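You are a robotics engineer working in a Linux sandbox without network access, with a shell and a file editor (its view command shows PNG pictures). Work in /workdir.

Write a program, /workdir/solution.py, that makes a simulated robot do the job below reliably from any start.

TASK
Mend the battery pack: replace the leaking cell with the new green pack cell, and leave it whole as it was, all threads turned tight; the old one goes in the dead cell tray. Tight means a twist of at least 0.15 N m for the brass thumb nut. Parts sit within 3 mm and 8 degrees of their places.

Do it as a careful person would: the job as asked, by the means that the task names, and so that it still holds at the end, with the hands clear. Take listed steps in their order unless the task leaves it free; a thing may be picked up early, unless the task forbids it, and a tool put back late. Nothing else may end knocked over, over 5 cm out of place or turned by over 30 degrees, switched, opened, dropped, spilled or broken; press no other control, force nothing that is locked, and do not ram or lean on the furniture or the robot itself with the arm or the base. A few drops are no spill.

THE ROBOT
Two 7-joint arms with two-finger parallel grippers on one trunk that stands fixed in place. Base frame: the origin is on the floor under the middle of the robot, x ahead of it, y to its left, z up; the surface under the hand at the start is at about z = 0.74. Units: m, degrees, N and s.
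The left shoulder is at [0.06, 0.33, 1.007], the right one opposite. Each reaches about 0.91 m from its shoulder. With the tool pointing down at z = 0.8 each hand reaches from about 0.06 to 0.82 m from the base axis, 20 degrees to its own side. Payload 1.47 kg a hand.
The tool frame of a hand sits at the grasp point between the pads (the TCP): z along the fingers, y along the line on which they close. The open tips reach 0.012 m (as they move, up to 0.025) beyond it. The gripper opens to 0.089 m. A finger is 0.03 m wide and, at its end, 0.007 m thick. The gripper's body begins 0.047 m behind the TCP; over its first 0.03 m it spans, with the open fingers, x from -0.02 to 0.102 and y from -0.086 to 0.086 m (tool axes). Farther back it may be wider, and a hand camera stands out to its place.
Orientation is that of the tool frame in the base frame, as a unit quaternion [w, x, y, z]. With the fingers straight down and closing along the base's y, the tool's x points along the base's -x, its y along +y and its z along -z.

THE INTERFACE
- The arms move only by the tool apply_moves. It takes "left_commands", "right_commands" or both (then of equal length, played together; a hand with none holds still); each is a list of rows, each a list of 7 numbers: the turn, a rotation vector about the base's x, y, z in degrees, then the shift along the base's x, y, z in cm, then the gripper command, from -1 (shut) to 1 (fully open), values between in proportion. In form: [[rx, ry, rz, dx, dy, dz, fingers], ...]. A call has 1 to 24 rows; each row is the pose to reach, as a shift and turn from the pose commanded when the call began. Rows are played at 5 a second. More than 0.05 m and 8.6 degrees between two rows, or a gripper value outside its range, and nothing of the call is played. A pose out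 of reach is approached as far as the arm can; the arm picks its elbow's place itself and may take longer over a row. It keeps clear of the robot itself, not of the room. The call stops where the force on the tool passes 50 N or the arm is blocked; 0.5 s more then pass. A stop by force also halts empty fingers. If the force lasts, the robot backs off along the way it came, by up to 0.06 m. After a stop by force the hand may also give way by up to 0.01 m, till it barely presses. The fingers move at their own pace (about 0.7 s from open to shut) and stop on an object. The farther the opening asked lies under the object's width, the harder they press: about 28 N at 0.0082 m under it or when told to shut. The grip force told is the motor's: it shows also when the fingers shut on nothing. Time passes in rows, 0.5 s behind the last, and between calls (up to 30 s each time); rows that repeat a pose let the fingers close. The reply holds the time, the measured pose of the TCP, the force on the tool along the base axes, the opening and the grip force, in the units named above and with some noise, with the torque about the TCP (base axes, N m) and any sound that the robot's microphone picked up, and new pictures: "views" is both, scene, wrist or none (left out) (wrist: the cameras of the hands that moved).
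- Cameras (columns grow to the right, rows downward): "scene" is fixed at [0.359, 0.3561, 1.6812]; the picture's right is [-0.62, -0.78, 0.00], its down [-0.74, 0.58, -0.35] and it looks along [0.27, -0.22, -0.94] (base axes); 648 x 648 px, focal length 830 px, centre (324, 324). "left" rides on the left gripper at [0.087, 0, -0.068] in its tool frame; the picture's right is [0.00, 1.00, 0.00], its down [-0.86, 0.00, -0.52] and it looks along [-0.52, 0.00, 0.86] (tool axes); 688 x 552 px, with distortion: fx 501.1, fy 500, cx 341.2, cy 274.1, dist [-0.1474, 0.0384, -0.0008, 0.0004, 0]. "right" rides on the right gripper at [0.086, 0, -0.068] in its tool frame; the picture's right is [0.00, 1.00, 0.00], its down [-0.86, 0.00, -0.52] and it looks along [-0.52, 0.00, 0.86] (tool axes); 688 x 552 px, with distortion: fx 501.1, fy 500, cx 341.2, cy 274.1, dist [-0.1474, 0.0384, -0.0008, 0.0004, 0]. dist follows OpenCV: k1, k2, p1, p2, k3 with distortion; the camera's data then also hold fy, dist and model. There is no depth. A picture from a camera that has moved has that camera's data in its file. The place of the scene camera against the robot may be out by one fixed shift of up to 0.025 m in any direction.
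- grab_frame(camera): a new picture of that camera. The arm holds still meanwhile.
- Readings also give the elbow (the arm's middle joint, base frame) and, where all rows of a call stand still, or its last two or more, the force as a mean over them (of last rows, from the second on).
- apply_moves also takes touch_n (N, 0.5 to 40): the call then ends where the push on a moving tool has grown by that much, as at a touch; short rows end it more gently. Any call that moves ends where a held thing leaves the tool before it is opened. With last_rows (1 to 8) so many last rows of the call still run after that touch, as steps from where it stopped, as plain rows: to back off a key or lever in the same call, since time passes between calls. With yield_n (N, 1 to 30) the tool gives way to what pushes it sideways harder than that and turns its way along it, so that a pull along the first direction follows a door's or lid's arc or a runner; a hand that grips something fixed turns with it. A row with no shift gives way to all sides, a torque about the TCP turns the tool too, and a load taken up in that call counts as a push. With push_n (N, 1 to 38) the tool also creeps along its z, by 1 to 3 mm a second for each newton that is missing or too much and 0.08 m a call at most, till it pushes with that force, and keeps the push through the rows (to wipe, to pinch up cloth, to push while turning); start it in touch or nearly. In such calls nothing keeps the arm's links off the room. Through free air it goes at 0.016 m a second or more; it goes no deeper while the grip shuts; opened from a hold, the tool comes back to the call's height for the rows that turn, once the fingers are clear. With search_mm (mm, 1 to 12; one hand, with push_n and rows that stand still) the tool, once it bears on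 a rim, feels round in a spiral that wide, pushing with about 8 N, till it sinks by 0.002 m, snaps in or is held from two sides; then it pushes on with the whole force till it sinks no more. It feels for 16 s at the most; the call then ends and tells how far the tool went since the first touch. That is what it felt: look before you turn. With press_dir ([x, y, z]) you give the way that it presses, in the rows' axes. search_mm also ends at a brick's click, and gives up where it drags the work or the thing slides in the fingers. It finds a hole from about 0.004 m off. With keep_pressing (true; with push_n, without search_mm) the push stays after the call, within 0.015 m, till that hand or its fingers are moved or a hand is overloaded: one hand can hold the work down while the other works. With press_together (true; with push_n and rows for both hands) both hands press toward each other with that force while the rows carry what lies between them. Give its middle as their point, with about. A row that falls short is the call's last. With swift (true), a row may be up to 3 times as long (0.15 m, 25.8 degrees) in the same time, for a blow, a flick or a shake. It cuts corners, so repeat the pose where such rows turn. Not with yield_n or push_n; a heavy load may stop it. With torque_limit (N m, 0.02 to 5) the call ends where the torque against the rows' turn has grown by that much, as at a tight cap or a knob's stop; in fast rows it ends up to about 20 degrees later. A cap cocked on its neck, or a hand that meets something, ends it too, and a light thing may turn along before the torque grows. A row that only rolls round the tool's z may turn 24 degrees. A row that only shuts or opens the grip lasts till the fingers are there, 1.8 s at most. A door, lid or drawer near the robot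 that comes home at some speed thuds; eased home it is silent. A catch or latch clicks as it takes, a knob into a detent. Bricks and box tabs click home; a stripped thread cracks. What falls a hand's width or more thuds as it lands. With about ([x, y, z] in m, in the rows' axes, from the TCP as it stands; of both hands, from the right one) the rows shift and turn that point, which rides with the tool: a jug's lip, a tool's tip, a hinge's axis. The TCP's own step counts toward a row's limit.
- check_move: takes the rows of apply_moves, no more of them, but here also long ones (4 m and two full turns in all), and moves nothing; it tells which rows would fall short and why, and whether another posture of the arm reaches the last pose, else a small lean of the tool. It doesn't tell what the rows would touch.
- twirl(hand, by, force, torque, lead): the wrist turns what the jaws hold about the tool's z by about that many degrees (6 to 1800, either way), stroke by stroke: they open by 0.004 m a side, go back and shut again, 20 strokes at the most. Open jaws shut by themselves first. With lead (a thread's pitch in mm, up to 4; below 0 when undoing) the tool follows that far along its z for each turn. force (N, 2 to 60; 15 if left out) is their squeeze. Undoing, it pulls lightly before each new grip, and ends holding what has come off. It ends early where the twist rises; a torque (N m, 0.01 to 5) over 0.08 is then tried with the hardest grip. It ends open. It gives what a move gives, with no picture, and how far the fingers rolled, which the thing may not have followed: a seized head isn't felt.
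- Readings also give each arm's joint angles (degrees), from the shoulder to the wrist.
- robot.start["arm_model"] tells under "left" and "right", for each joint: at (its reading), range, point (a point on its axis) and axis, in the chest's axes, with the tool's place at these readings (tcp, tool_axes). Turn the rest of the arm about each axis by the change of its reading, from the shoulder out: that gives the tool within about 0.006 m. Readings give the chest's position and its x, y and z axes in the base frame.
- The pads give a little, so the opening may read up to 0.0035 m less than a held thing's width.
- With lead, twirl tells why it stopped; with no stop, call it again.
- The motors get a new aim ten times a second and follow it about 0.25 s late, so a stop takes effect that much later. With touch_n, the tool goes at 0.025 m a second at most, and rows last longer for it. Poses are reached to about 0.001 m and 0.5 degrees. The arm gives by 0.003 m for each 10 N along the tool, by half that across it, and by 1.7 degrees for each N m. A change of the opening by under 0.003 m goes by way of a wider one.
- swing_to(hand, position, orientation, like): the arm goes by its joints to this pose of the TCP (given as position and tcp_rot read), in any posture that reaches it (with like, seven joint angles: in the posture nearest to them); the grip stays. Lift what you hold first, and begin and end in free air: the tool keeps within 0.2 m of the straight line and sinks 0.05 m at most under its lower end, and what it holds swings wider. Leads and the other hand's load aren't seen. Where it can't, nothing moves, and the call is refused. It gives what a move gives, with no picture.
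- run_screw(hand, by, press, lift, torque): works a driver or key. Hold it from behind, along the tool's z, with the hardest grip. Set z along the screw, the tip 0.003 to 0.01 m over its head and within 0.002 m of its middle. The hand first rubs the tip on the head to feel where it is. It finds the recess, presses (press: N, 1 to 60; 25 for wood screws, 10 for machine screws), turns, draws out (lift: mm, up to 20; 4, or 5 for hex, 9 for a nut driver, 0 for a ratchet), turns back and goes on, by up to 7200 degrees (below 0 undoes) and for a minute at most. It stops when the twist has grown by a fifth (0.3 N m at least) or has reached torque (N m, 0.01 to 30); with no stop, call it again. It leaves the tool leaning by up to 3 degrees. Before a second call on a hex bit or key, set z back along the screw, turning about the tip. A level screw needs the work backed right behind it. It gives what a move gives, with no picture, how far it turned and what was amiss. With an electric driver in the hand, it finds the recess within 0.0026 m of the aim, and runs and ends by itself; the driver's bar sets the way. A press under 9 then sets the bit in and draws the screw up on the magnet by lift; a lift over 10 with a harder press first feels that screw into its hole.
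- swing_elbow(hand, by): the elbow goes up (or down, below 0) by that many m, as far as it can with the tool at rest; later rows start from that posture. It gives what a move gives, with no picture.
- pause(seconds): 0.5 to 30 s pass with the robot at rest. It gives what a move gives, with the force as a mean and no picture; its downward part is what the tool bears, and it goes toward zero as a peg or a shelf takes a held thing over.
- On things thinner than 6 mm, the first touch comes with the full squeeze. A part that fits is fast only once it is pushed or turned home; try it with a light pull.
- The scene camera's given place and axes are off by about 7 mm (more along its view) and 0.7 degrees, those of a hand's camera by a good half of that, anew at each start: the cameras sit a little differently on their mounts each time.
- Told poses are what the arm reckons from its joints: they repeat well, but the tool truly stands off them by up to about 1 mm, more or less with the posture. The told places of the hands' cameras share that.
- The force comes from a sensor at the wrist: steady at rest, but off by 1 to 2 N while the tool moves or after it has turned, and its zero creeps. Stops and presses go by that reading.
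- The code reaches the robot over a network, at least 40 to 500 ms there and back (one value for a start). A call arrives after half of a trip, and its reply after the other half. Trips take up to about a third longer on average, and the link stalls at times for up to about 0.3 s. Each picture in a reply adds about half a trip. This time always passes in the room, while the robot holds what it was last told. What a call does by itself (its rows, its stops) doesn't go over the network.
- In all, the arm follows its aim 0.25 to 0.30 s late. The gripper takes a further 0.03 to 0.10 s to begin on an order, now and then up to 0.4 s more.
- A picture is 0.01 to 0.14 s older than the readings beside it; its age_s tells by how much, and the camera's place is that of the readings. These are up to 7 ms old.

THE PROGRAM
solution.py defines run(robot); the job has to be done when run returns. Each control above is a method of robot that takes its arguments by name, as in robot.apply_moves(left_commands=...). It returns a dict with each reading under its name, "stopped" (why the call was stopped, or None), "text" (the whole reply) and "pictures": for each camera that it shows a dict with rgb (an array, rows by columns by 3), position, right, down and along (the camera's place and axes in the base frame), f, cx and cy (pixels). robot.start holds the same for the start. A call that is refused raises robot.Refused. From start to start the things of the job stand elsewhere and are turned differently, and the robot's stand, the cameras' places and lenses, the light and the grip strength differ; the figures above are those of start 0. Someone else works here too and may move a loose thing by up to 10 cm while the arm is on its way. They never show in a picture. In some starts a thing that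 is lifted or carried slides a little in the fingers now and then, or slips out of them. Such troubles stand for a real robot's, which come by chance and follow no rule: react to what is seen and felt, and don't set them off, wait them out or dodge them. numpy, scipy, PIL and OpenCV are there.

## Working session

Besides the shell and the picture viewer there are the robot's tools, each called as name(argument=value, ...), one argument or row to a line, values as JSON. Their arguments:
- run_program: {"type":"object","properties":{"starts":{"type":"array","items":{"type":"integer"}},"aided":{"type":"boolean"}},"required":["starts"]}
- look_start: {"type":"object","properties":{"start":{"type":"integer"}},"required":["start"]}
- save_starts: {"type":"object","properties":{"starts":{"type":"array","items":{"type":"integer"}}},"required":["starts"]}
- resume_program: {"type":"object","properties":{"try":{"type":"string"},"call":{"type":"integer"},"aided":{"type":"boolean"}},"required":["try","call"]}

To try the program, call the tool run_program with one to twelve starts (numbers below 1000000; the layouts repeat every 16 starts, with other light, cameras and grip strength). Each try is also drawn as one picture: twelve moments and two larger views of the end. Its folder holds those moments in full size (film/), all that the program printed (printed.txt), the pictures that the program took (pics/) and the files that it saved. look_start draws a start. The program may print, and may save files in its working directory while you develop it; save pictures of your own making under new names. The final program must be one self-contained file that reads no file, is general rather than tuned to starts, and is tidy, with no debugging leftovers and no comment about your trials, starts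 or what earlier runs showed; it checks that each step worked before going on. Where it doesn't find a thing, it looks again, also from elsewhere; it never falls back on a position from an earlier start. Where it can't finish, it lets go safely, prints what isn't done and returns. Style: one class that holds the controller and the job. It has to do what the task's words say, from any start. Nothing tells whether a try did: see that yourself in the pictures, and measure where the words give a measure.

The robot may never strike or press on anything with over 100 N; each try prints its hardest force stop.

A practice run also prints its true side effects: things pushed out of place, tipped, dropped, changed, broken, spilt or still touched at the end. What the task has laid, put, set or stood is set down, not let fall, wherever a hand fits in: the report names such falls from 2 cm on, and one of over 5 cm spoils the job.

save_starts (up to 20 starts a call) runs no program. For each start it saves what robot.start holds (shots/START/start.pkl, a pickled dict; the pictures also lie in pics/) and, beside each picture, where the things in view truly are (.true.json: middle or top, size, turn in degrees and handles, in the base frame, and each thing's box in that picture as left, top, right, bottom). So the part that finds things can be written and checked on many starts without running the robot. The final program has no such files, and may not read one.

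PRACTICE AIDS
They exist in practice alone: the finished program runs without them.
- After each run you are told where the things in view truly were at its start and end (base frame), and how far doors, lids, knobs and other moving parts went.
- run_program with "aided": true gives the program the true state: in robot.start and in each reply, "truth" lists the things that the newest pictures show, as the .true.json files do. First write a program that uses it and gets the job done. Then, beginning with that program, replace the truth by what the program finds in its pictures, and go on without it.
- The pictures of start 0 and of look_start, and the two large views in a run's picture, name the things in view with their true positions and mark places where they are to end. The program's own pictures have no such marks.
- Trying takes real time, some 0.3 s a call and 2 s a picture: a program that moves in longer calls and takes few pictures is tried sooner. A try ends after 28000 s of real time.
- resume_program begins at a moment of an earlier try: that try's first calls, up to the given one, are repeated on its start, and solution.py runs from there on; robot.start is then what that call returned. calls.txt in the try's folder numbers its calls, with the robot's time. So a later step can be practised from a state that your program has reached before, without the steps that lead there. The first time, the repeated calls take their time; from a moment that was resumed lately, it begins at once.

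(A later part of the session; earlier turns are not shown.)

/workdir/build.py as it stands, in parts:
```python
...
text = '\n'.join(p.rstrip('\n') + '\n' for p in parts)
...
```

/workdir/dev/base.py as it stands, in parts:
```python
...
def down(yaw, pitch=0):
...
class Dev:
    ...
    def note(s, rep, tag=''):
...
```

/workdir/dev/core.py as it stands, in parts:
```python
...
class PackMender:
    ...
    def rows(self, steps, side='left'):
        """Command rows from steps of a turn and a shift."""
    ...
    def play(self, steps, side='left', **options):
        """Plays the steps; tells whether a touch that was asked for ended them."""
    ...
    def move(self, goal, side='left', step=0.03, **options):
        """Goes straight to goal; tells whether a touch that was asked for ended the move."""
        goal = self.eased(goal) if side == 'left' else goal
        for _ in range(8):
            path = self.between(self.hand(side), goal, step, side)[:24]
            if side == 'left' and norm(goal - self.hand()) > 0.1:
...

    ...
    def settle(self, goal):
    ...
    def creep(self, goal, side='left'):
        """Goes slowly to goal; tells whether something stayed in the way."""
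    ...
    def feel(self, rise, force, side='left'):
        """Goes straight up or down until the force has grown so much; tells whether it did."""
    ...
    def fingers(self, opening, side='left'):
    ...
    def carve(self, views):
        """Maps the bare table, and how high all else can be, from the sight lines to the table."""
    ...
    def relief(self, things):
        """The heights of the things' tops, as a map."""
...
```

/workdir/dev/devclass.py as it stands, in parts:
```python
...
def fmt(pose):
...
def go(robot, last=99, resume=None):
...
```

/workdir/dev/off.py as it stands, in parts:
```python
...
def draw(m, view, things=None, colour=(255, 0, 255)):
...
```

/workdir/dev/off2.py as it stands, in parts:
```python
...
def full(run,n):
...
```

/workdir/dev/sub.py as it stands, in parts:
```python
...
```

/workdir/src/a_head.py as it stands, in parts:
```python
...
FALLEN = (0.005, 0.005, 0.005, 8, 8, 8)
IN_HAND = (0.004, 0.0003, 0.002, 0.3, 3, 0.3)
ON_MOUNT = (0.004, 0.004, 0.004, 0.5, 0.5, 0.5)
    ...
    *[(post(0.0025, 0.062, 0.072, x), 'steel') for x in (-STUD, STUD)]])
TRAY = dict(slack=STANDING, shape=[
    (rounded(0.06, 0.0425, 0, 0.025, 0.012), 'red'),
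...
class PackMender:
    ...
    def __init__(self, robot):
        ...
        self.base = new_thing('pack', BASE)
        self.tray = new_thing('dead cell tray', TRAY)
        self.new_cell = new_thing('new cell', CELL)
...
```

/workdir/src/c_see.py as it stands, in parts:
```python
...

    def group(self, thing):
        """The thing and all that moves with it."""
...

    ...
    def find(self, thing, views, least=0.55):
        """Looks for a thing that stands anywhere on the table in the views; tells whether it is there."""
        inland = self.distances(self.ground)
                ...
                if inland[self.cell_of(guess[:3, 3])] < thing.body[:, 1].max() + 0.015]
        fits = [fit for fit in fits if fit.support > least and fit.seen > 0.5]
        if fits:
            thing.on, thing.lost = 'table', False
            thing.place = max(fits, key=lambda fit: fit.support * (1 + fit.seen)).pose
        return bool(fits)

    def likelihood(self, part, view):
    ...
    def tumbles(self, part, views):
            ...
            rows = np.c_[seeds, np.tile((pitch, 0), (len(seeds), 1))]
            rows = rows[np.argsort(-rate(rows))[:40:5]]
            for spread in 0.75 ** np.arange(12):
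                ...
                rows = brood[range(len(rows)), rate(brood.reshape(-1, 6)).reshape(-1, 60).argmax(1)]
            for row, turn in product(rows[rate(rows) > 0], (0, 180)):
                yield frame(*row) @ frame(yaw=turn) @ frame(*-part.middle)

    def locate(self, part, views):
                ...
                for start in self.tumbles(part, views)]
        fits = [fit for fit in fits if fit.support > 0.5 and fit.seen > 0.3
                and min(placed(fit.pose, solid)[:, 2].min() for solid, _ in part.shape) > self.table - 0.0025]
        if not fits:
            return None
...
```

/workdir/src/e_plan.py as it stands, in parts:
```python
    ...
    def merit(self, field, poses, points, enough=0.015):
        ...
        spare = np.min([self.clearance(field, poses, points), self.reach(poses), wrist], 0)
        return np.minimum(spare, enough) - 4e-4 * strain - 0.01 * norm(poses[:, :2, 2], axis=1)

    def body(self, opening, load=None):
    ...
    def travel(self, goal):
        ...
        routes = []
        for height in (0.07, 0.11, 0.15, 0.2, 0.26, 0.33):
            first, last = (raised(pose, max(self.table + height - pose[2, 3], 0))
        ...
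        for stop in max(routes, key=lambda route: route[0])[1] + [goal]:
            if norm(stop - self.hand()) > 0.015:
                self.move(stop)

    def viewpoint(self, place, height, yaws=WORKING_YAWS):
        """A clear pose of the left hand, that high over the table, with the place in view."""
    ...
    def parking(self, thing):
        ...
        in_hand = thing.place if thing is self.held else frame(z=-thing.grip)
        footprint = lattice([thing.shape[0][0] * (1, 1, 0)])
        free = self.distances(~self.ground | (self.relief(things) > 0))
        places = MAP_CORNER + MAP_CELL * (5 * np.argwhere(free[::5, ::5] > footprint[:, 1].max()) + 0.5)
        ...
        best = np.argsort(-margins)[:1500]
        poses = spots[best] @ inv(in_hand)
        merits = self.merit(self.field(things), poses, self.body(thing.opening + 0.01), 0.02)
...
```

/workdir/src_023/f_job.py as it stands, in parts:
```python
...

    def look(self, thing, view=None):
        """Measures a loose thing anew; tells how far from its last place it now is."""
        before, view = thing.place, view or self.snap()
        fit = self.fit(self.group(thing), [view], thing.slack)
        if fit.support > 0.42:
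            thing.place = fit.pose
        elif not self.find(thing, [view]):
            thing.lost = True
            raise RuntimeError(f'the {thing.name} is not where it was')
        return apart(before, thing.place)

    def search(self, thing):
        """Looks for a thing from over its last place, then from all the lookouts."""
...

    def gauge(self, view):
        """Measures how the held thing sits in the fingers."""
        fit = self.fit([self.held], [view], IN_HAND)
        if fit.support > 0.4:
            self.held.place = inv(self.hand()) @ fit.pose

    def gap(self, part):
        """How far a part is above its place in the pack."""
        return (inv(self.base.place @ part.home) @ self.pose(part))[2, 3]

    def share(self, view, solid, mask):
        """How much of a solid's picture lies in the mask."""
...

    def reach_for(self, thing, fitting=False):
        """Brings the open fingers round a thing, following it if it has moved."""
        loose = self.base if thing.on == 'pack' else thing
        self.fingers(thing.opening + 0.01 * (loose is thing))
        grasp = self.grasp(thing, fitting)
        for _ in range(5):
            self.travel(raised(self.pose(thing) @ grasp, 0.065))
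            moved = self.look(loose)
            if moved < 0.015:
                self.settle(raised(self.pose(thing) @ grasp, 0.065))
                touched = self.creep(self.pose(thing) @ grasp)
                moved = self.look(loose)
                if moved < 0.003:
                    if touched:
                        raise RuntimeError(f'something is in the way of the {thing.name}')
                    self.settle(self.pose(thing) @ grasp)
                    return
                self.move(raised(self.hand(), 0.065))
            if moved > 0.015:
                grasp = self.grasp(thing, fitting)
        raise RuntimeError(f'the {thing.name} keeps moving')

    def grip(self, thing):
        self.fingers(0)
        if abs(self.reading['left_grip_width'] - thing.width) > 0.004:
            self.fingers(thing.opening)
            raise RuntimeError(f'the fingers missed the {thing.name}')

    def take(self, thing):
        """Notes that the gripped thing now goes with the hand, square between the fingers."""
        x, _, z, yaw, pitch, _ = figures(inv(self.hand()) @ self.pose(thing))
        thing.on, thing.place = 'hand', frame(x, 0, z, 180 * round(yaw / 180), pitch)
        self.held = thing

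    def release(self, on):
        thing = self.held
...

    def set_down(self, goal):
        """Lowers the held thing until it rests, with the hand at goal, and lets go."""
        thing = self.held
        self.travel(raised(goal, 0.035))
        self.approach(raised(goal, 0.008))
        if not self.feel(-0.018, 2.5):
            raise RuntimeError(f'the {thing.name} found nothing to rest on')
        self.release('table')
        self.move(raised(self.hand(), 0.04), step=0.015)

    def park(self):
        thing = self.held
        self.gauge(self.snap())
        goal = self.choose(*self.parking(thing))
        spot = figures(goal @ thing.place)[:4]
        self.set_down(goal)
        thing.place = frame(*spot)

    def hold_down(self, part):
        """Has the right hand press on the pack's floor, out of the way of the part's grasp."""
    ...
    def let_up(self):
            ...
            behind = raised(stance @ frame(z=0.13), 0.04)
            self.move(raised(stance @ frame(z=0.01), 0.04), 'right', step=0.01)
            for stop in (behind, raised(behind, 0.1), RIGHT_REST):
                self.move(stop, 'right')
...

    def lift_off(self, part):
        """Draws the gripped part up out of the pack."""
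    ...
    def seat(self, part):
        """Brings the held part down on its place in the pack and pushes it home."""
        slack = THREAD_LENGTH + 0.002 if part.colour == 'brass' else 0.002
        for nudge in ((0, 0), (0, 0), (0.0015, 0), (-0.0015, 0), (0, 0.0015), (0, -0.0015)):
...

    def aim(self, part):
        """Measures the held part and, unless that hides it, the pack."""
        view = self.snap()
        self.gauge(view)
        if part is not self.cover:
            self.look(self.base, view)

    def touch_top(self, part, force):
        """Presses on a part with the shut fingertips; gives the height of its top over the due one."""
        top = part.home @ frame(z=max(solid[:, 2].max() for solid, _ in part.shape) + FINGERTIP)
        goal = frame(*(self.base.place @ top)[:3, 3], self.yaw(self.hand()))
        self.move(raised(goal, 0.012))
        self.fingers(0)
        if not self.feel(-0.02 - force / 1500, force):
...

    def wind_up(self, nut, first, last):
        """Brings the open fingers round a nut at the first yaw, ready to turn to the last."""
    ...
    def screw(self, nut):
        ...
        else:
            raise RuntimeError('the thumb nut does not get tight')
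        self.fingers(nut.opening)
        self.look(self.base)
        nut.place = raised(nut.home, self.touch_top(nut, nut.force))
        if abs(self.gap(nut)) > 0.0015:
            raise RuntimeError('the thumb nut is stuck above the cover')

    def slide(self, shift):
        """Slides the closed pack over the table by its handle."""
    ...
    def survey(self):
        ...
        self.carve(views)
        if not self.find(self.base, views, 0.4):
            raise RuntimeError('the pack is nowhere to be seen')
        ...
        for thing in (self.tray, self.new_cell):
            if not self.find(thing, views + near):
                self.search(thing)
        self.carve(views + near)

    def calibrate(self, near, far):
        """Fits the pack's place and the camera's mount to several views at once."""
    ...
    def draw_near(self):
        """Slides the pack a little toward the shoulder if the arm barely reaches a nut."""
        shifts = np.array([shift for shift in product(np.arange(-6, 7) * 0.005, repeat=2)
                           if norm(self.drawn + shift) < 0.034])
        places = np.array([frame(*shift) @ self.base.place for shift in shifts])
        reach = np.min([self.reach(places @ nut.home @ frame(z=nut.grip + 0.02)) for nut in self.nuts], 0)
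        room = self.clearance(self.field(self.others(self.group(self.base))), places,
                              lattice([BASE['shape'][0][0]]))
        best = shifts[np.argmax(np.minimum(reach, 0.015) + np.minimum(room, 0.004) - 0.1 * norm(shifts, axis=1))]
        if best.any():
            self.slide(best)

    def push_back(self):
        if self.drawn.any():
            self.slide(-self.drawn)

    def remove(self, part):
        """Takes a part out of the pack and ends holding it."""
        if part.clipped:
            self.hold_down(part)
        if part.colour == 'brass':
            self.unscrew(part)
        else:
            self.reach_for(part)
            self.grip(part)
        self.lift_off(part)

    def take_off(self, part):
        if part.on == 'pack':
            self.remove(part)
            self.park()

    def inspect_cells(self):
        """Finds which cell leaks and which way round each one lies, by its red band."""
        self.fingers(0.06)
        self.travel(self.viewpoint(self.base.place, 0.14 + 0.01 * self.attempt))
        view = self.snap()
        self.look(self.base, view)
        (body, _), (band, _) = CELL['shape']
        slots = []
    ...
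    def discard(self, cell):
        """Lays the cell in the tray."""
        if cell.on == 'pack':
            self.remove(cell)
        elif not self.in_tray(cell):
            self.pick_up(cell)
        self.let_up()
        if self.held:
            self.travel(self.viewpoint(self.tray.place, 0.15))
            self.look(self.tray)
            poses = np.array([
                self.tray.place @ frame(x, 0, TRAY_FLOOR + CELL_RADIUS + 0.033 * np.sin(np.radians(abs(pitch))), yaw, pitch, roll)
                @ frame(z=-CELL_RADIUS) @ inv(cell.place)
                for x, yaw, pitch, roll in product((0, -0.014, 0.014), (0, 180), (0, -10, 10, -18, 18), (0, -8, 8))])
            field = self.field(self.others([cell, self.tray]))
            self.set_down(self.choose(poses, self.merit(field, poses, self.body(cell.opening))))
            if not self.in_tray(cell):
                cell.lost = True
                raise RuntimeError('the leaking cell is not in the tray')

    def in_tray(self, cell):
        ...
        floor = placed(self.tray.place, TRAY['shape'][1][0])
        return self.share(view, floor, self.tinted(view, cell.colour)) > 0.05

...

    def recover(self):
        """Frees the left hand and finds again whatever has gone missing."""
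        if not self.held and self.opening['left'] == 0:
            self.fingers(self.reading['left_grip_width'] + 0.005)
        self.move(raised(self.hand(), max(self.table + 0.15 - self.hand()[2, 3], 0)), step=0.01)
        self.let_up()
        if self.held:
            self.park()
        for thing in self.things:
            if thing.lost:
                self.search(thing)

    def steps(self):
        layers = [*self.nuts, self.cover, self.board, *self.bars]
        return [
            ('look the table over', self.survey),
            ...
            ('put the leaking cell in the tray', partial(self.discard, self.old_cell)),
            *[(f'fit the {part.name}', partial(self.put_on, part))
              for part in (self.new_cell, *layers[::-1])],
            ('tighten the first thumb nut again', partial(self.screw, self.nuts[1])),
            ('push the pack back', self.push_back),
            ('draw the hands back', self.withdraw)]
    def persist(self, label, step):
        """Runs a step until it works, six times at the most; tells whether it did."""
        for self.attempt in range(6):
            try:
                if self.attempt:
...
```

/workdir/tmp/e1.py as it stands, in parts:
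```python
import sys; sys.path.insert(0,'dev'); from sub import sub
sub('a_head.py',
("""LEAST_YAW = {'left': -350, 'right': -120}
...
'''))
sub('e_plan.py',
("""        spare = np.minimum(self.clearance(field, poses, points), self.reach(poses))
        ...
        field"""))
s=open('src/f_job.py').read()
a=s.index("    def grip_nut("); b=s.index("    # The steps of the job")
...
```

```bash
cd /workdir && python - <<'E'
import sys,re; sys.path.insert(0,'dev')
from sub import sub
def swap(p,name,text,after=None):
    """replace the method `name` by text"""
    s=open('src/'+p).read()
    m=re.search(r'    def '+name+r'\(.*?(?=\n    def |\n    # |\Z)',s,re.S); assert m,name
    s=s[:m.start()]+text.strip('\n')+'\n'+s[m.end():] if text else s[:m.start()]+s[m.end()+1:]
    open('src/'+p,'w').write(s)
open('dev/sub.py','a').write('''

def swap(p, name, text):
    import re
    s=open('/workdir/src/'+p).read()
    m=re.search(r'    def '+name+r'\\(.*?(?=\\n    def |\\n    # |\\Z)',s,re.S); assert m,name
    s=s[:m.start()]+text.strip('\\n')+'\\n'+s[m.end():] if text else s[:m.start()]+s[m.end()+1:]
    open('/workdir/src/'+p,'w').write(s)
''')
sub('c_see.py',("[:40:5]]","[:100:5]]"),
("""            for row, turn in product(rows[rate(rows) > 0], (0, 180)):
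""","""            rows = rows[np.argsort(-rate(rows))[:10:2]]
            for row, turn in product(rows[rate(rows) > 0], (0, 180)):
"""),
("""    def group(self, thing):""",'''    def underside(self, thing):
        """The heights over the table of the corners of a thing's underside."""
        return placed(self.pose(thing), thing.body * (1, 1, 0))[:, 2] - self.table

    def group(self, thing):'''))

swap('e_plan.py','grasp','''
    def grasps(self, thing):
        """The poses in which the hand can take a thing, and a price for each."""
        pose = self.pose(thing)
        if thing.colour == 'brass' and pose[2, 2] < 0.95:
            return self.tipping_grasps(thing)
        yaws = range(0, 360, 30) if thing.colour == 'brass' else (0, 180)
        leans = (0, -10, 10, -20, 20) if thing.on == 'table' and thing.slender else (0,)
        fallen = thing.on == 'table' and thing.slender and self.underside(thing).max() > 0.003
        shifts = np.ptp(thing.body[:, 0]) * np.array((0, -0.15, 0.15, -0.3, 0.3) if fallen else (0,))
        ways = np.array(list(product(shifts, yaws, leans)))
        return pose @ np.array([frame(shift, 0, thing.grip - FINGERTIP, yaw, lean) @ frame(z=FINGERTIP)
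                                for shift, yaw, lean in ways]), 0.05 * abs(ways[:, 0])

    def tipping_grasps(self, nut):
        """Leaning grasps on a toppled nut, priced by the tilt that is left when it is set down."""
        pose = self.pose(nut)
        centre, low = placed(pose, nut.middle), min(solid[:, 2].min() for solid, _ in self.solids([nut]))
        heading = np.degrees(np.arctan2(pose[1, 2], pose[0, 2]))
        poses = []
        for turn, lean in product(range(0, 360, 30 if pose[2, 2] < -0.95 else 180), (-20, 0, 50)):
            tip = frame(*centre, heading + turn, lean) @ frame(-0.003 - 1e-4 * lean)
            height = max(low + 0.0015 + 0.015 * abs(tip[2, 0]), centre[2] - 0.004)
            poses.append(tip @ frame(z=FINGERTIP + (height - tip[2, 3]) / tip[2, 2]))
        pitches = np.array([pitch_of(inv(hand) @ pose) for hand in poses])
        return np.array(poses), 3e-4 * abs(pitches + np.clip(-pitches, *LEAN_RANGE))

    def grasp(self, thing, fitting=False):
        """The hand's pose on a thing, in the thing's axes; with fitting, good for its place too."""
        (poses, prices), points = self.grasps(thing), self.body(thing.opening)
        ignored = self.group(self.base if thing.on == 'pack' else thing)
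        merits = self.merit(self.field(self.others(ignored)), poses, points) - prices
        if fitting:
            around = self.field(self.others([thing, *self.group(self.base)]))
            merits += self.merit(around, self.base.place @ thing.home @ inv(self.pose(thing)) @ poses, points)
        turns = np.array([abs(self.yaw(pose) - self.yaw(self.hand())) for pose in poses])
        return inv(self.pose(thing)) @ self.choose(poses, merits - 2e-6 * turns)
''')
sub('e_plan.py',
("""        footprint = lattice([thing.shape[0][0] * (1, 1, 0)])
""","""        lean = frame(pitch=np.clip(-pitch_of(in_hand), *LEAN_RANGE))
        low = min(placed(lean @ in_hand, solid)[:, 2].min() for solid, _ in thing.shape)
        hand = frame(*-placed(lean @ in_hand, thing.middle)[:2], -low) @ lean
        footprint = lattice([thing.body * (1, 1, 0)])
"""),
("poses = spots[best] @ inv(in_hand)","poses = spots[best] @ hand"),
("""                self.move(stop)

    def viewpoint""","""                self.move(stop, step=0.014 if self.held else 0.03)

    def viewpoint"""),
("""            if norm(stop - self.hand()) > 0.015:""","""            if norm(stop - self.hand()) > 0.015:"""),
("for height in (0.07, 0.11, 0.15, 0.2, 0.26, 0.33):","for height in (0.07, 0.1, 0.13, 0.16, 0.2, 0.26, 0.33):"),
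)

swap('f_job.py','look','''
    def look(self, thing, view=None):
        """Measures a loose thing anew; tells how far from its last place it now is."""
        before, view = thing.place, view or self.snap()
        fit = self.fit(self.group(thing), [view], thing.slack)
        if fit.support > 0.3:
            thing.place = fit.pose
        elif thing.rests or not self.find(thing, [view]):
            thing.lost = True
            raise RuntimeError(f'the {thing.name} is not where it was')
        return apart(before, thing.place)
''')
swap('f_job.py','search','''
    def examine(self, thing, place):
        """Looks for a thing about a place from up to three sides; tells whether it is there."""
        sides, views = np.array_split(WORKING_YAWS, 3), []
        for yaws in sorted(sides, key=lambda yaws: abs(yaws.mean() - self.yaw(self.hand()))):
            self.travel(self.viewpoint(place, 0.2, yaws[2:5]))
            views.append(self.snap())
            if not thing.rests and self.find(thing, views[-1:]):
                return True
        pose = self.locate(thing, views) if thing.rests else None
        if pose is not None:
            thing.on, thing.place, thing.lost = 'table', pose, False
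        return pose is not None

    def search(self, thing):
        """Looks for a thing about its last place, then from all the lookouts."""
        self.fingers(0.06)
        if thing.rests:
            self.leave(thing, None)
        thing.lost = True
        if thing.place is not None and self.examine(thing, thing.place):
            return
        for lookout in LOOKOUTS:
            self.travel(lookout)
            view = self.snap()
            pose = self.locate(thing, [view]) if thing.rests else None
            if self.find(thing, [view]) if not thing.rests else pose is not None and self.examine(thing, pose):
                return
        raise RuntimeError(f'the {thing.name} is nowhere to be seen')

    def retrace(self, part):
        """Finds a lost part and tells apart whether it stands on the table or sits in its place."""
        self.search(part)
        x, y, z = (inv(self.base.place @ part.home) @ part.place)[:3, 3]
        if abs(self.underside(part)).max() < 0.003:
            part.place = frame(*part.place[:2, 3], self.table, self.yaw(part.place))
        elif np.hypot(x, y) < 0.003 and z < part.entry - 0.004 and part.place[2, 2] > 0.99:
            part.on, part.place = 'pack', raised(part.home, max(z, 0))
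''')
swap('f_job.py','gauge','''
    def gauge(self, view):
        """Measures how the held thing sits in the fingers, in which it may have slid."""
        slides = [(0, 0), *product((0, -0.006, 0.006), (-0.004, -0.009, -0.014))]
        still, *slid = [self.fit([self.held], [view], IN_HAND, self.hand() @ frame(x, 0, z) @ self.held.place)
                        for x, z in slides]
        best = max(slid, key=lambda fit: fit.score)
        fit = best if best.score > still.score + 0.15 * abs(still.score) + 6 else still
        if fit.support > 0.3:
            self.held.place = inv(self.hand()) @ fit.pose
''')
swap('f_job.py','reach_for','''
    def reach_for(self, thing, fitting=False):
        """Brings the open fingers round a thing, following it if it has moved."""
        loose = self.base if thing.on == 'pack' else thing
        self.fingers(thing.opening + 0.01 * (self.underside(thing).min() < 0.003))
        grasp = self.grasp(thing, fitting)
        for _ in range(5):
            self.travel(raised(self.pose(thing) @ grasp, 0.065))
            moved = self.look(loose)
            if moved < 0.015:
                self.settle(raised(self.pose(thing) @ grasp, 0.065))
                touched = self.creep(self.pose(thing) @ grasp)
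                moved = self.look(loose)
                if moved < 0.003:
                    if not touched:
                        self.settle(self.pose(thing) @ grasp)
                    elif apart(self.hand(), self.pose(thing) @ grasp) > 0.003:
                        thing.lost = loose is thing
                        raise RuntimeError(f'something is in the way of the {thing.name}')
                    return
                self.move(raised(self.hand(), 0.065))
            if moved > 0.015:
                grasp = self.grasp(thing, fitting)
        raise RuntimeError(f'the {thing.name} keeps moving')
''')
sub('f_job.py',("""            self.fingers(thing.opening)
            raise RuntimeError(f'the fingers missed""","""            self.fingers(thing.opening)
            thing.lost = True
            raise RuntimeError(f'the fingers missed"""))
swap('f_job.py','take','''
    def take(self, thing):
        """Notes that the gripped thing now goes with the hand, square between the fingers."""
        place = inv(self.hand()) @ self.pose(thing)
        thing.place = frame(place[0, 3], 0, place[2, 3], 0, pitch_of(place)) @ frame(yaw=180 * (place[1, 1] < 0))
        thing.on, self.held = 'hand', thing
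''')
swap('f_job.py','lift_off','')
swap('f_job.py','pick_up','''
    def pick_up(self, part, fitting=False):
        """Takes a part from the table or out of the pack and lifts it clear."""
        if part.on == 'pack' and part.clipped:
            self.hold_down(part)
        if part.on == 'pack' and part.colour == 'brass':
            self.unscrew(part)
        else:
            self.reach_for(part, fitting)
            self.grip(part)
        start, load = self.hand(), self.load()
        height = 0.03 if self.underside(part).max() < 0.003 else PACK_TOP + 0.012
        self.take(part)
        if self.feel(0.02, 20) or self.load() - load > 2.5:
            self.creep(start)
            self.release('pack')
            raise RuntimeError(f'the {part.name} does not come off')
        self.move(raised(self.hand(), max(height - self.underside(part).min(), 0)), step=0.012)
''')
swap('f_job.py','set_down','''
    def set_down(self, goal):
        """Lowers the held thing until it rests, with the hand near goal, and lets go."""
        thing = self.held
        spot = goal @ thing.place
        self.travel(raised(goal, 0.035))
        self.gauge(self.snap())
        goal = spot @ inv(thing.place)
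        self.settle(raised(goal, 0.035))
        if self.creep(raised(goal, 0.014)):
            self.ground &= self.relief([thing]) == 0
            raise RuntimeError(f'there is no room to set the {thing.name} down')
        if not self.feel(-0.026, 2.5):
            raise RuntimeError(f'the {thing.name} found nothing to rest on')
        self.release('table')
        thing.place = spot
        self.move(raised(self.hand(), 0.04), step=0.015)
''')
swap('f_job.py','park','''
    def park(self):
        """Sets the held part down on free table, as nearly upright as the hand can lean."""
        part = self.held
        self.gauge(self.snap())
        self.set_down(self.choose(*self.parking(part)))
        part.lost = part.place[2, 2] < 0.999
        part.place = frame(*part.place[:2, 3], self.table, self.yaw(part.place))
''')
sub('f_job.py',("""            self.move(raised(stance @ frame(z=0.01), 0.04), 'right', step=0.01)
""","""            self.play([((0, 0, 0), (0, 0, rise)) for rise in np.arange(1, 10) * 0.005], 'right')
"""),
("if part.colour == 'brass' else 0.002","if part.colour == 'brass' else 0.003"),
("slack = THREAD_LENGTH + 0.002","slack = THREAD_LENGTH + 0.0025"),
)
swap('f_job.py','aim','''
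    def aim(self, part):
        """Measures the held part and, unless that hides it, the pack."""
        view = self.snap()
        self.gauge(view)
        if part is not self.cover:
            self.look(self.base, view)
        if part.colour == 'brass':
            # The cover has play, so it doesn't tell exactly where the studs are.
            cover, fit = self.pose(self.cover), self.fit([self.base], [view], ON_STUD, reaches=(8, 4, 3))
            if fit.support > 0.4:
                self.base.place, self.cover.place = fit.pose, inv(fit.pose) @ cover
''')
sub('a_head.py',("IN_HAND = ","ON_STUD = (0.002, 0.002, 0, 0, 0, 0)\nIN_HAND = "))
sub('f_job.py',("""    def wind_up(self""",'''    def confirm(self, part):
        """Feels whether a part is all the way down in its place."""
        height = self.touch_top(part, part.force)
        part.seated = -0.003 < height < 0.0012
        part.place = part.home if part.seated else raised(part.home, max(height, 0))
        if not part.seated:
            raise RuntimeError(f'the {part.name} does not sit in its place')

    def wind_up(self'''),
("""        else:
            raise RuntimeError('the thumb nut does not get tight')
        self.fingers(nut.opening)
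        self.look(self.base)
        nut.place = raised(nut.home, self.touch_top(nut, nut.force))
        if abs(self.gap(nut)) > 0.0015:
            raise RuntimeError('the thumb nut is stuck above the cover')
""","""        else:
            nut.seated = False
        self.fingers(nut.opening)
        self.move(raised(self.hand(), 0.04))
        nut.place = nut.home if nut.seated else nut.place
        self.search(self.base)
        if not nut.seated:
            raise RuntimeError('the thumb nut does not get tight')
        self.travel(raised(self.pose(nut) @ self.grasp(nut), 0.04))
        self.confirm(nut)
"""))
swap('f_job.py','slide','''
    def slide(self, goal):
        """Slides the closed pack over the table by its handle."""
        self.reach_for(self.cover)
        self.grip(self.cover)
        self.move(goal @ inv(self.base.place) @ self.hand(), step=0.004)
        self.base.place = goal
        self.fingers(self.cover.opening)
        self.move(raised(self.hand(), 0.065))
        self.look(self.base)
''')
sub('f_job.py',
("""                self.search(thing)
        self.carve(views + near)
""","""                self.search(thing)
        self.carve(views + near)
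        self.origin = self.base.place
"""),
("""        shifts = np.array([shift for shift in product(np.arange(-6, 7) * 0.005, repeat=2)
                           if norm(self.drawn + shift) < 0.034])
        places = np.array([frame(*shift) @ self.base.place for shift in shifts])
""","""        shifts = np.array([shift for shift in product(np.arange(-6, 7) * 0.005, repeat=2) if norm(shift) < 0.034])
        places = np.array([frame(*shift) @ self.origin for shift in shifts])
"""),
("""lattice([BASE['shape'][0][0]]))
        best = shifts[np.argmax(np.minimum(reach, 0.015) + np.minimum(room, 0.004) - 0.1 * norm(shifts, axis=1))]
        if best.any():
            self.slide(best)
""","""lattice([self.base.body]))
        best = np.argmax(np.minimum(reach, 0.015) + np.minimum(room, 0.004) - 0.1 * norm(shifts, axis=1))
        if shifts[best].any():
            self.slide(places[best])
"""))
swap('f_job.py','push_back','''
    def push_back(self):
        """Slides the pack back to where it stood if the work has shifted or turned it."""
        x, y, _, yaw, _, _ = figures(inv(self.origin) @ self.base.place)
        if np.hypot(x, y) > 0.012 or abs(yaw) > 8:
            self.slide(self.origin)
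''')
swap('f_job.py','remove','')
swap('f_job.py','take_off','''
    def take_off(self, part):
        """Sees to it that a part stands upright on the table, wherever it is now."""
        for _ in range(7):
            if part.lost:
                self.retrace(part)
            if abs(self.underside(part)).max() < 0.003:
                return
            self.pick_up(part)
            self.park()
        raise RuntimeError(f'the {part.name} does not stand upright')
''')
sub('f_job.py',("""        if cell.on == 'pack':
            self.remove(cell)
        elif not self.in_tray(cell):
            self.pick_up(cell)
        self.let_up()
        if self.held:
            self.travel(self.viewpoint(self.tray.place, 0.15))
            self.look(self.tray)
            poses = np.array([
                self.tray.place @ frame(x, 0, TRAY_FLOOR + CELL_RADIUS + 0.033 * np.sin(np.radians(abs(pitch))), yaw, pitch, roll)
                @ frame(z=-CELL_RADIUS) @ inv(cell.place)
                for x, yaw, pitch, roll in product((0, -0.014, 0.014), (0, 180), (0, -10, 10, -18, 18), (0, -8, 8))])
            field = self.field(self.others([cell, self.tray]))
            self.set_down(self.choose(poses, self.merit(field, poses, self.body(cell.opening))))
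            if not self.in_tray(cell):
                cell.lost = True
                raise RuntimeError('the leaking cell is not in the tray')
""","""        if cell.on != 'pack' and self.in_tray(cell):
            return
        if cell.lost:
            self.retrace(cell)
        self.pick_up(cell)
        self.let_up()
        self.travel(self.viewpoint(self.tray.place, 0.15))
        self.look(self.tray)
        level = TRAY_FLOOR + CELL_RADIUS
        poses = np.array([
            self.tray.place @ frame(x, 0, level + 0.033 * np.sin(np.radians(abs(pitch))), yaw, pitch, roll)
            @ frame(z=-CELL_RADIUS) @ inv(cell.place)
            for x, yaw, pitch, roll in product((0, -0.014, 0.014), (0, 180), (0, -10, 10, -18, 18), (0, -8, 8))])
        field = self.field(self.others([cell, self.tray]))
        self.set_down(self.choose(poses, self.merit(field, poses, self.body(cell.opening))))
        if not self.in_tray(cell):
            cell.lost = True
            raise RuntimeError('the leaking cell is not in the tray')
"""),
("""        if part.colour == 'brass':
            part.place = raised(part.home, self.gap(part))
            self.screw(part)
        else:
            part.place = part.home
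            if abs(self.touch_top(part, part.force)) > 0.0015:
                raise RuntimeError(f'the {part.name} does not sit in its place')
""","""        if part.colour == 'brass':
            part.place, part.seated = raised(part.home, self.gap(part)), True
        else:
            part.place = part.home
            self.confirm(part)

    def fasten(self, nut):
        if not nut.seated:
            self.put_on(nut)
        self.screw(nut)
"""),
("""            *[(f'fit the {part.name}', partial(self.put_on, part))
              for part in (self.new_cell, *layers[::-1])],
            ('tighten the first thumb nut again', partial(self.screw, self.nuts[1])),
""","""            *[(f'fit the {part.name}', partial(self.put_on, part))
              for part in (self.new_cell, *self.bars, self.board, self.cover)],
            *[('tighten the thumb nut', partial(self.fasten, nut)) for nut in (*self.nuts, self.nuts[0])],
"""),
("six times at the most","eight times at the most"),("range(6):\n            try","range(8):\n            try"),
)
swap('f_job.py','recover','''
    def recover(self):
        """Frees the hands, and finds the pack and the tray again if they have gone missing."""
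        if not self.held and self.opening['left'] == 0:
            self.fingers(self.reading['left_grip_width'] + 0.005)
        self.move(raised(self.hand(), max(self.table + 0.17 - self.hand()[2, 3], 0)), step=0.01)
        self.let_up()
        if self.held:
            part = self.held
            self.park()
            part.lost = True
        for thing in (self.base, self.tray):
            if thing.lost:
                self.search(thing)
''')
sub('f_job.py',("""        for thing in self.things:
            thing.lost = False
        self.recover()""","""        self.base.lost = self.tray.lost = False
        self.recover()"""))
E
python build.py all; grep -n "approach\|lift_off\|remove\|drawn" src/*.py; grep -h "share" runs/023_start{3,6}/log.txt | tr '\n' ' '
```

```text
1601 lines
src/b_move.py:138:    def approach(self, goal):
   share 0.57    share 0.00    share 0.90    share 0.00    share 0.54    share 0.00    share 0.59    share 0.00    share 0.91    share 0.14    share 0.61    share 0.00    share 0.96    share 0.00    share 0.75    share 0.00    share 0.60    share 0.00    share 0.98    share 0.13 
```

```bash
cd /workdir && python - <<'E'
import sys,re; sys.path.insert(0,'dev')
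from sub import sub,swap
swap('b_move.py','approach','')
sub('c_see.py',
('''"""Looks for a thing that stands anywhere on the table in the views; tells whether it is there."""''','''"""The pose of a thing that stands anywhere on the table in the views, or None."""'''),
("""        if fits:
            thing.on, thing.lost = 'table', False
            thing.place = max(fits, key=lambda fit: fit.support * (1 + fit.seen)).pose
        return bool(fits)
""","""        return max(fits, key=lambda fit: fit.support * (1 + fit.seen)).pose if fits else None
"""),
("""    def underside(self""",'''    def note(self, thing, pose):
        """Notes that a loose thing was found in this pose, if there is one; tells whether there is."""
        if pose is not None:
            thing.on, thing.place, thing.lost = 'table', pose, False
        return pose is not None

    def lowest(self, thing, pose):
        """The height over the table of the thing's lowest point in that pose."""
        return min(placed(pose, solid)[:, 2].min() for solid, _ in thing.shape) - self.table

    def upright(self, part):
        """Whether a part stands flat on the table."""
        return abs(self.underside(part)).max() < 0.003

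    def underside(self'''),
("""        fits = [fit for fit in fits if fit.support > 0.5 and fit.seen > 0.3
                and min(placed(fit.pose, solid)[:, 2].min() for solid, _ in part.shape) > self.table - 0.0025]
""","""        fits = [fit for fit in fits
                if fit.support > 0.5 and fit.seen > 0.3 and self.lowest(part, fit.pose) > -0.0025]
"""))
swap('c_see.py','underside','')
sub('c_see.py',("        return abs(self.underside(part)).max() < 0.003\n","        return abs(placed(self.pose(part), part.body * (1, 1, 0))[:, 2] - self.table).max() < 0.003\n"))
sub('e_plan.py',("thing.slender and self.underside(thing).max() > 0.003","thing.slender and not self.upright(thing)"),
("placed(pose, nut.middle), min(solid[:, 2].min() for solid, _ in self.solids([nut]))","placed(pose, nut.middle), self.table + self.lowest(nut, pose)"),
("3e-4 * abs(pitches","4e-4 * abs(pitches"),
("        low = min(placed(lean @ in_hand, solid)[:, 2].min() for solid, _ in thing.shape)\n","        low = self.table + self.lowest(thing, lean @ in_hand)\n"),
("""        return np.minimum(spare, enough) - 4e-4 * strain - 0.01 * norm(poses[:, :2, 2], axis=1)
""","""        # The wrist copes best with a steep lean when it lies to the right of the fingers.
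        lean = norm(poses[:, :2, 2], axis=1)
        awkward = np.maximum(lean - 0.45, 0) * (lean + poses[:, 1, 2])
        return np.minimum(spare, enough) - 4e-4 * strain - 0.01 * lean - 0.1 * awkward
"""))
swap('f_job.py','examine','''
    def examine(self, thing, place):
        """Looks for a thing about a place from up to three sides; tells whether it is there."""
        sides, views = np.array_split(WORKING_YAWS, 3), []
        for yaws in sorted(sides, key=lambda yaws: abs(yaws.mean() - self.yaw(self.hand()))):
            self.travel(self.viewpoint(place, 0.2, yaws[2:5]))
            views.append(self.snap())
            if not thing.rests and self.note(thing, self.find(thing, views[-1:])):
                return True
        return bool(thing.rests) and self.note(thing, self.locate(thing, views))
''')
swap('f_job.py','search','''
    def search(self, thing):
        """Looks for a thing about its last place, then from all the lookouts."""
        self.fingers(0.06)
        if thing.rests:
            self.leave(thing, None)
        thing.lost = True
        if thing.place is not None and self.examine(thing, thing.place):
            return
        for lookout in LOOKOUTS:
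            self.travel(lookout)
            place = (self.locate if thing.rests else self.find)(thing, [self.snap()])
            if place is not None and self.examine(thing, place):
                return
        raise RuntimeError(f'the {thing.name} is nowhere to be seen')
''')
sub('f_job.py',("not self.find(thing, [view]):","not self.note(thing, self.find(thing, [view])):"),
("if abs(self.underside(part)).max() < 0.003:\n            part.place","if self.upright(part):\n            part.place"),
("if abs(self.underside(part)).max() < 0.003:\n                return","if self.upright(part):\n                return"),
("0.01 * (self.underside(thing).min() < 0.003)","0.01 * (self.lowest(thing, self.pose(thing)) < 0.003)"),
("0.03 if self.underside(part).max() < 0.003 else","0.03 if self.lowest(part, self.pose(part)) < 0.003 else"),
("height - self.underside(part).min()","height - self.lowest(part, self.pose(part))"),
("if not self.find(self.base, views, 0.4):","if not self.note(self.base, self.find(self.base, views, 0.4)):"),
("if not self.find(thing, views + near):","if not self.note(thing, self.find(thing, views + near)):"),
("self.tinted(view, cell.colour)) > 0.05","self.tinted(view, cell.colour)) > 0.07"),
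)
E
python - <<'E'
import sys,time; sys.path.insert(0,'dev')
from off2 import *
# cover gauge
for run,ns in (('023_start3',(23,64,65,80,85)),('023_start6',(19,57,58,59,60)),('023_start0',(19,))):
  for n in ns:
    m,v=full(run,n); m.held=m.cover; b=m.cover.place; t=time.time(); m.gauge(v)
    f=m.fit([m.cover],[v],IN_HAND)
    print(run,n,fmt(m.cover.place),round(f.support,2),f.score.round(),'err',((m.pose(m.cover)@[0,0,0.033,1])[:3]-truth(v,'battery pack cover')[0][0]).round(4)*1000,round(time.time()-t,1))
# stud fit
ims=[]
for run,ns in (('023_start6',(63,64,65,66,80,81)),('023_start3',(88,89,99,100))):
  for n in ns:
    m,v=full(run,n); m.held=[t for t in m.things if t.on=='hand'][0]; m.snap=lambda:v
    m.look(m.base,v); b=m.base.place; f=m.fit([m.base],[v],ON_STUD,reaches=(8,4,3)); m.aim(m.held)
    print(run,n,fmt(inv(b)@f.pose),round(f.support,2),round(f.seen,2),fmt(m.held.place))
    im=draw(m,v,[m.base,m.held,m.cover])[260:420,270:420]; ims.append(cv2.resize(im,None,fx=2,fy=2,interpolation=cv2.INTER_NEAREST))
sheet(ims,5,1)
E
```

```text
023_start3 23 [0.0004 -0.0012 -0.0738 | -0.0 -0.1 -0.2] 0.86 272.0 err [-1.4 -0.   0.8] 1.0
023_start3 64 [-0.0005 -0.0011 -0.0732 | 0.1 -0.2 -0.2] 0.88 281.0 err [-1.2 -0.7  0.4] 1.1
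023_start3 65 [-0.0007 -0.0009 -0.0731 | 0.0 -0.0 -0.2] 0.9 292.0 err [-1.2 -0.6  0.5] 1.1
023_start3 80 [-0.0012 -0.0010 -0.0740 | 0.0 0.1 -0.3] 0.83 258.0 err [-0.2 -0.4  1. ] 1.0
023_start3 85 [-0.0012 -0.0011 -0.0738 | -0.0 0.1 -0.2] 0.87 276.0 err [-0.5  0.1  0.9] 1.1
023_start6 19 [-0.0006 0.0008 -0.0729 | -0.0 0.1 -0.0] 0.94 312.0 err [-0.8 -1.7  0.4] 1.0
023_start6 57 [-0.0005 0.0005 -0.0857 | -0.1 -1.0 0.1] 0.53 113.0 err [-0.4 -1.6  0.6] 1.1
023_start6 58 [0.0001 0.0004 -0.0858 | 0.0 -1.2 0.0] 0.56 118.0 err [-0.2 -1.3  0.1] 1.0
023_start6 59 [-0.0002 0.0004 -0.0859 | -0.0 -1.2 -0.1] 0.55 122.0 err [-0.1 -1.2  0.3] 0.9
023_start6 60 [-0.0003 0.0004 -0.0856 | 0.0 -1.2 -0.1] 0.67 183.0 err [ 0.2 -1.3  0.9] 1.1
023_start0 19 [-0.0001 0.0007 -0.0724 | 0.1 0.0 -0.2] 0.79 238.0 err [0.9 0.3 1.4] 1.0
023_start6 63 [-0.0012 -0.0006 0.0000 | 0.0 0.0 0.0] 0.94 0.09 [0.0014 0.0003 -0.0289 | -180.0 1.1 0.0]
023_start6 64 [-0.0010 -0.0007 0.0000 | 0.0 0.0 0.0] 0.64 0.04 [0.0012 0.0006 -0.0290 | -180.0 1.2 0.1]
023_start6 65 [-0.0012 -0.0006 0.0000 | 0.0 0.0 0.0] 0.91 0.09 [0.0010 0.0007 -0.0291 | -180.0 1.1 0.1]
023_start6 66 [-0.0011 -0.0005 0.0000 | 0.0 0.0 0.0] 0.52 0.03 [0.0010 0.0008 -0.0286 | -180.0 1.2 0.2]
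023_start6 80 [0.0005 -0.0015 0.0000 | 0.0 0.0 0.0] 0.32 0.31 [0.0008 0.0002 -0.0286 | -180.0 0.2 0.0]
023_start6 81 [0.0011 -0.0021 0.0000 | 0.0 0.0 0.0] 0.61 0.24 [0.0007 0.0005 -0.0281 | -180.0 0.8 0.1]
023_start3 88 [0.0008 0.0009 0.0000 | 0.0 0.0 0.0] 0.28 0.22 [0.0008 -0.0002 -0.0290 | -0.0 -0.9 0.0]
023_start3 89 [0.0010 0.0007 0.0000 | 0.0 0.0 0.0] 0.16 0.2 [0.0007 -0.0002 -0.0291 | 0.0 -1.4 0.0]Traceback (most recent call last):
  File "<stdin>", line 14, in <module>
  File "/workdir/dev/core.py", line 953, in look
    raise RuntimeError(f'the {thing.name} is not where it was')
RuntimeError: the pack is not where it was
```

View /workdir/tmp/v.png

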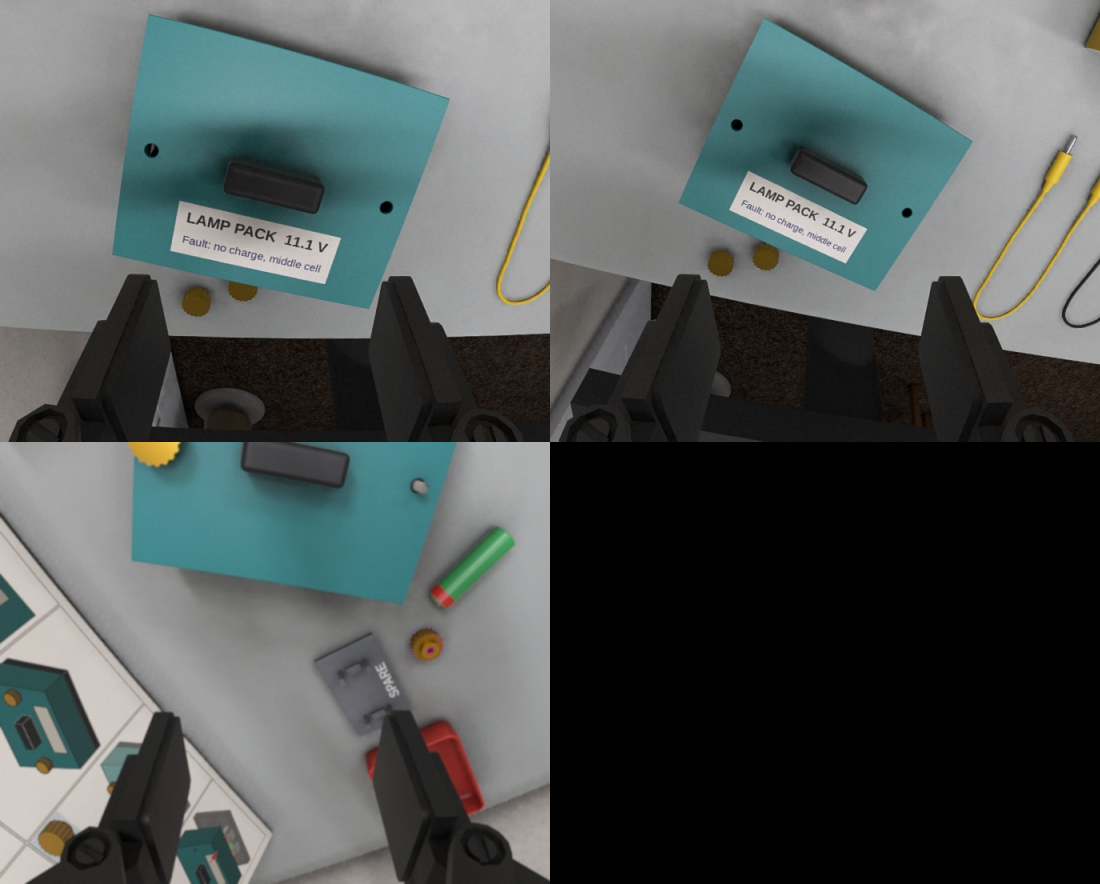

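```bash
cd /workdir && grep -A2 "VIEW 99 \|VIEW 100 " runs/023_start3/log.txt | cut -c1-150; python - <<'E'
import sys,re; sys.path.insert(0,'dev')
from sub import sub,swap
sub('a_head.py',("ON_STUD = (0.002, 0.002, 0, 0, 0, 0)\n",""),
("TRAY = dict(","STUDS = dict(slack=(0.002, 0.002, 0, 0, 0, 0), shape=[\n    (post(0.0025, 0.0625, 0.0721, x), 'steel') for x in (-STUD, STUD)])\nTRAY = dict("),
("        self.tray = new_thing(","        self.studs = new_thing('studs', STUDS, np.eye(4))\n        self.tray = new_thing("))
sub('f_job.py',("self.fit([self.base], [view], ON_STUD, reaches=(8, 4, 3))","self.fit([self.studs], [view], self.studs.slack, reaches=(8, 4, 3))"))
E
python - <<'E'
import sys,time; sys.path.insert(0,'dev')
from off2 import *
ims=[]
for run,ns in (('023_start6',(63,64,65,66,80,81)),('023_start3',(88,89,104,105))):
  for n in ns:
    m,v=full(run,n); m.held=[t for t in m.things if t.on=='hand'][0]; m.snap=lambda:v
    g=m.fit(m.group(m.base),[v],STANDING); m.base.place=g.pose; b=m.base.place; f=m.fit([m.studs],[v],m.studs.slack,reaches=(8,4,3)); m.aim(m.held)
    print(run,n,round(g.support,2),fmt(inv(b)@f.pose),round(f.support,2),round(f.seen,2),fmt(m.held.place))
    im=draw(m,v,[m.studs,m.held,m.cover])[260:420,270:420]; ims.append(cv2.resize(im,None,fx=2,fy=2,interpolation=cv2.INTER_NEAREST))
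sheet(ims,5,1)
E
```

```text
824 VIEW 99 aim<seat<put_on<go
   fit thumb nut(hand) v[99] [0.6672 0.0337 0.8345 | 60.1 0.2 0.2] sup 0.68 seen 0.57 d [-0.0023 0.0001 -0.0001 | 0.0 0.6 -0.0]
   fit pack(table) v[99] [0.6182 0.0803 0.7405 | -39.1 0.0 0.0] sup 0.04 seen 0.66 d [-0.0024 -0.0063 0.0000 | 8.4 0.0 0.0]
--
826 VIEW 100 park<recover<recover<go
   fit thumb nut(hand) v[100] [0.6672 0.0334 0.8619 | 60.1 -0.0 0.1] sup 0.72 seen 0.56 d [-0.0001 0.0001 -0.0005 | 0.0 -0.3 -0.0]
827 check every row is in reach
023_start6 63 0.7 [-0.0013 -0.0005 0.0000 | 0.0 0.0 0.0] 0.94 0.44 [0.0014 0.0003 -0.0289 | -180.0 1.1 0.0]
023_start6 64 0.75 [-0.0013 -0.0004 0.0000 | 0.0 0.0 0.0] 0.64 0.21 [0.0012 0.0006 -0.0290 | -180.0 1.2 0.1]
023_start6 65 0.7 [-0.0013 -0.0005 0.0000 | 0.0 0.0 0.0] 0.91 0.44 [0.0010 0.0007 -0.0291 | -180.0 1.1 0.1]
023_start6 66 0.87 [-0.0014 -0.0002 0.0000 | 0.0 0.0 0.0] 0.52 0.16 [0.0010 0.0008 -0.0286 | -180.0 1.2 0.2]
023_start6 80 0.7 [-0.0016 -0.0003 0.0000 | 0.0 0.0 0.0] 0.94 0.48 [0.0008 0.0002 -0.0286 | -180.0 0.2 0.0]
023_start6 81 0.69 [-0.0015 -0.0003 0.0000 | 0.0 0.0 0.0] 0.64 0.23 [0.0007 0.0005 -0.0281 | -180.0 0.8 0.1]
023_start3 88 0.63 [0.0008 0.0011 0.0000 | 0.0 0.0 0.0] 0.78 0.46 [0.0008 -0.0002 -0.0290 | -0.0 -0.9 0.0]
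023_start3 89 0.61 [0.0009 0.0011 0.0000 | 0.0 0.0 0.0] 0.52 0.2 [0.0007 -0.0002 -0.0291 | 0.0 -1.4 0.0]
023_start3 104 0.75 [0.0000 0.0010 0.0000 | 0.0 0.0 0.0] 0.78 0.46 [0.0015 -0.0000 -0.0282 | -180.0 1.0 0.0]
023_start3 105 0.69 [0.0000 0.0011 0.0000 | 0.0 0.0 0.0] 0.6 0.2 [0.0018 -0.0001 -0.0286 | -180.0 1.8 -0.0]
```

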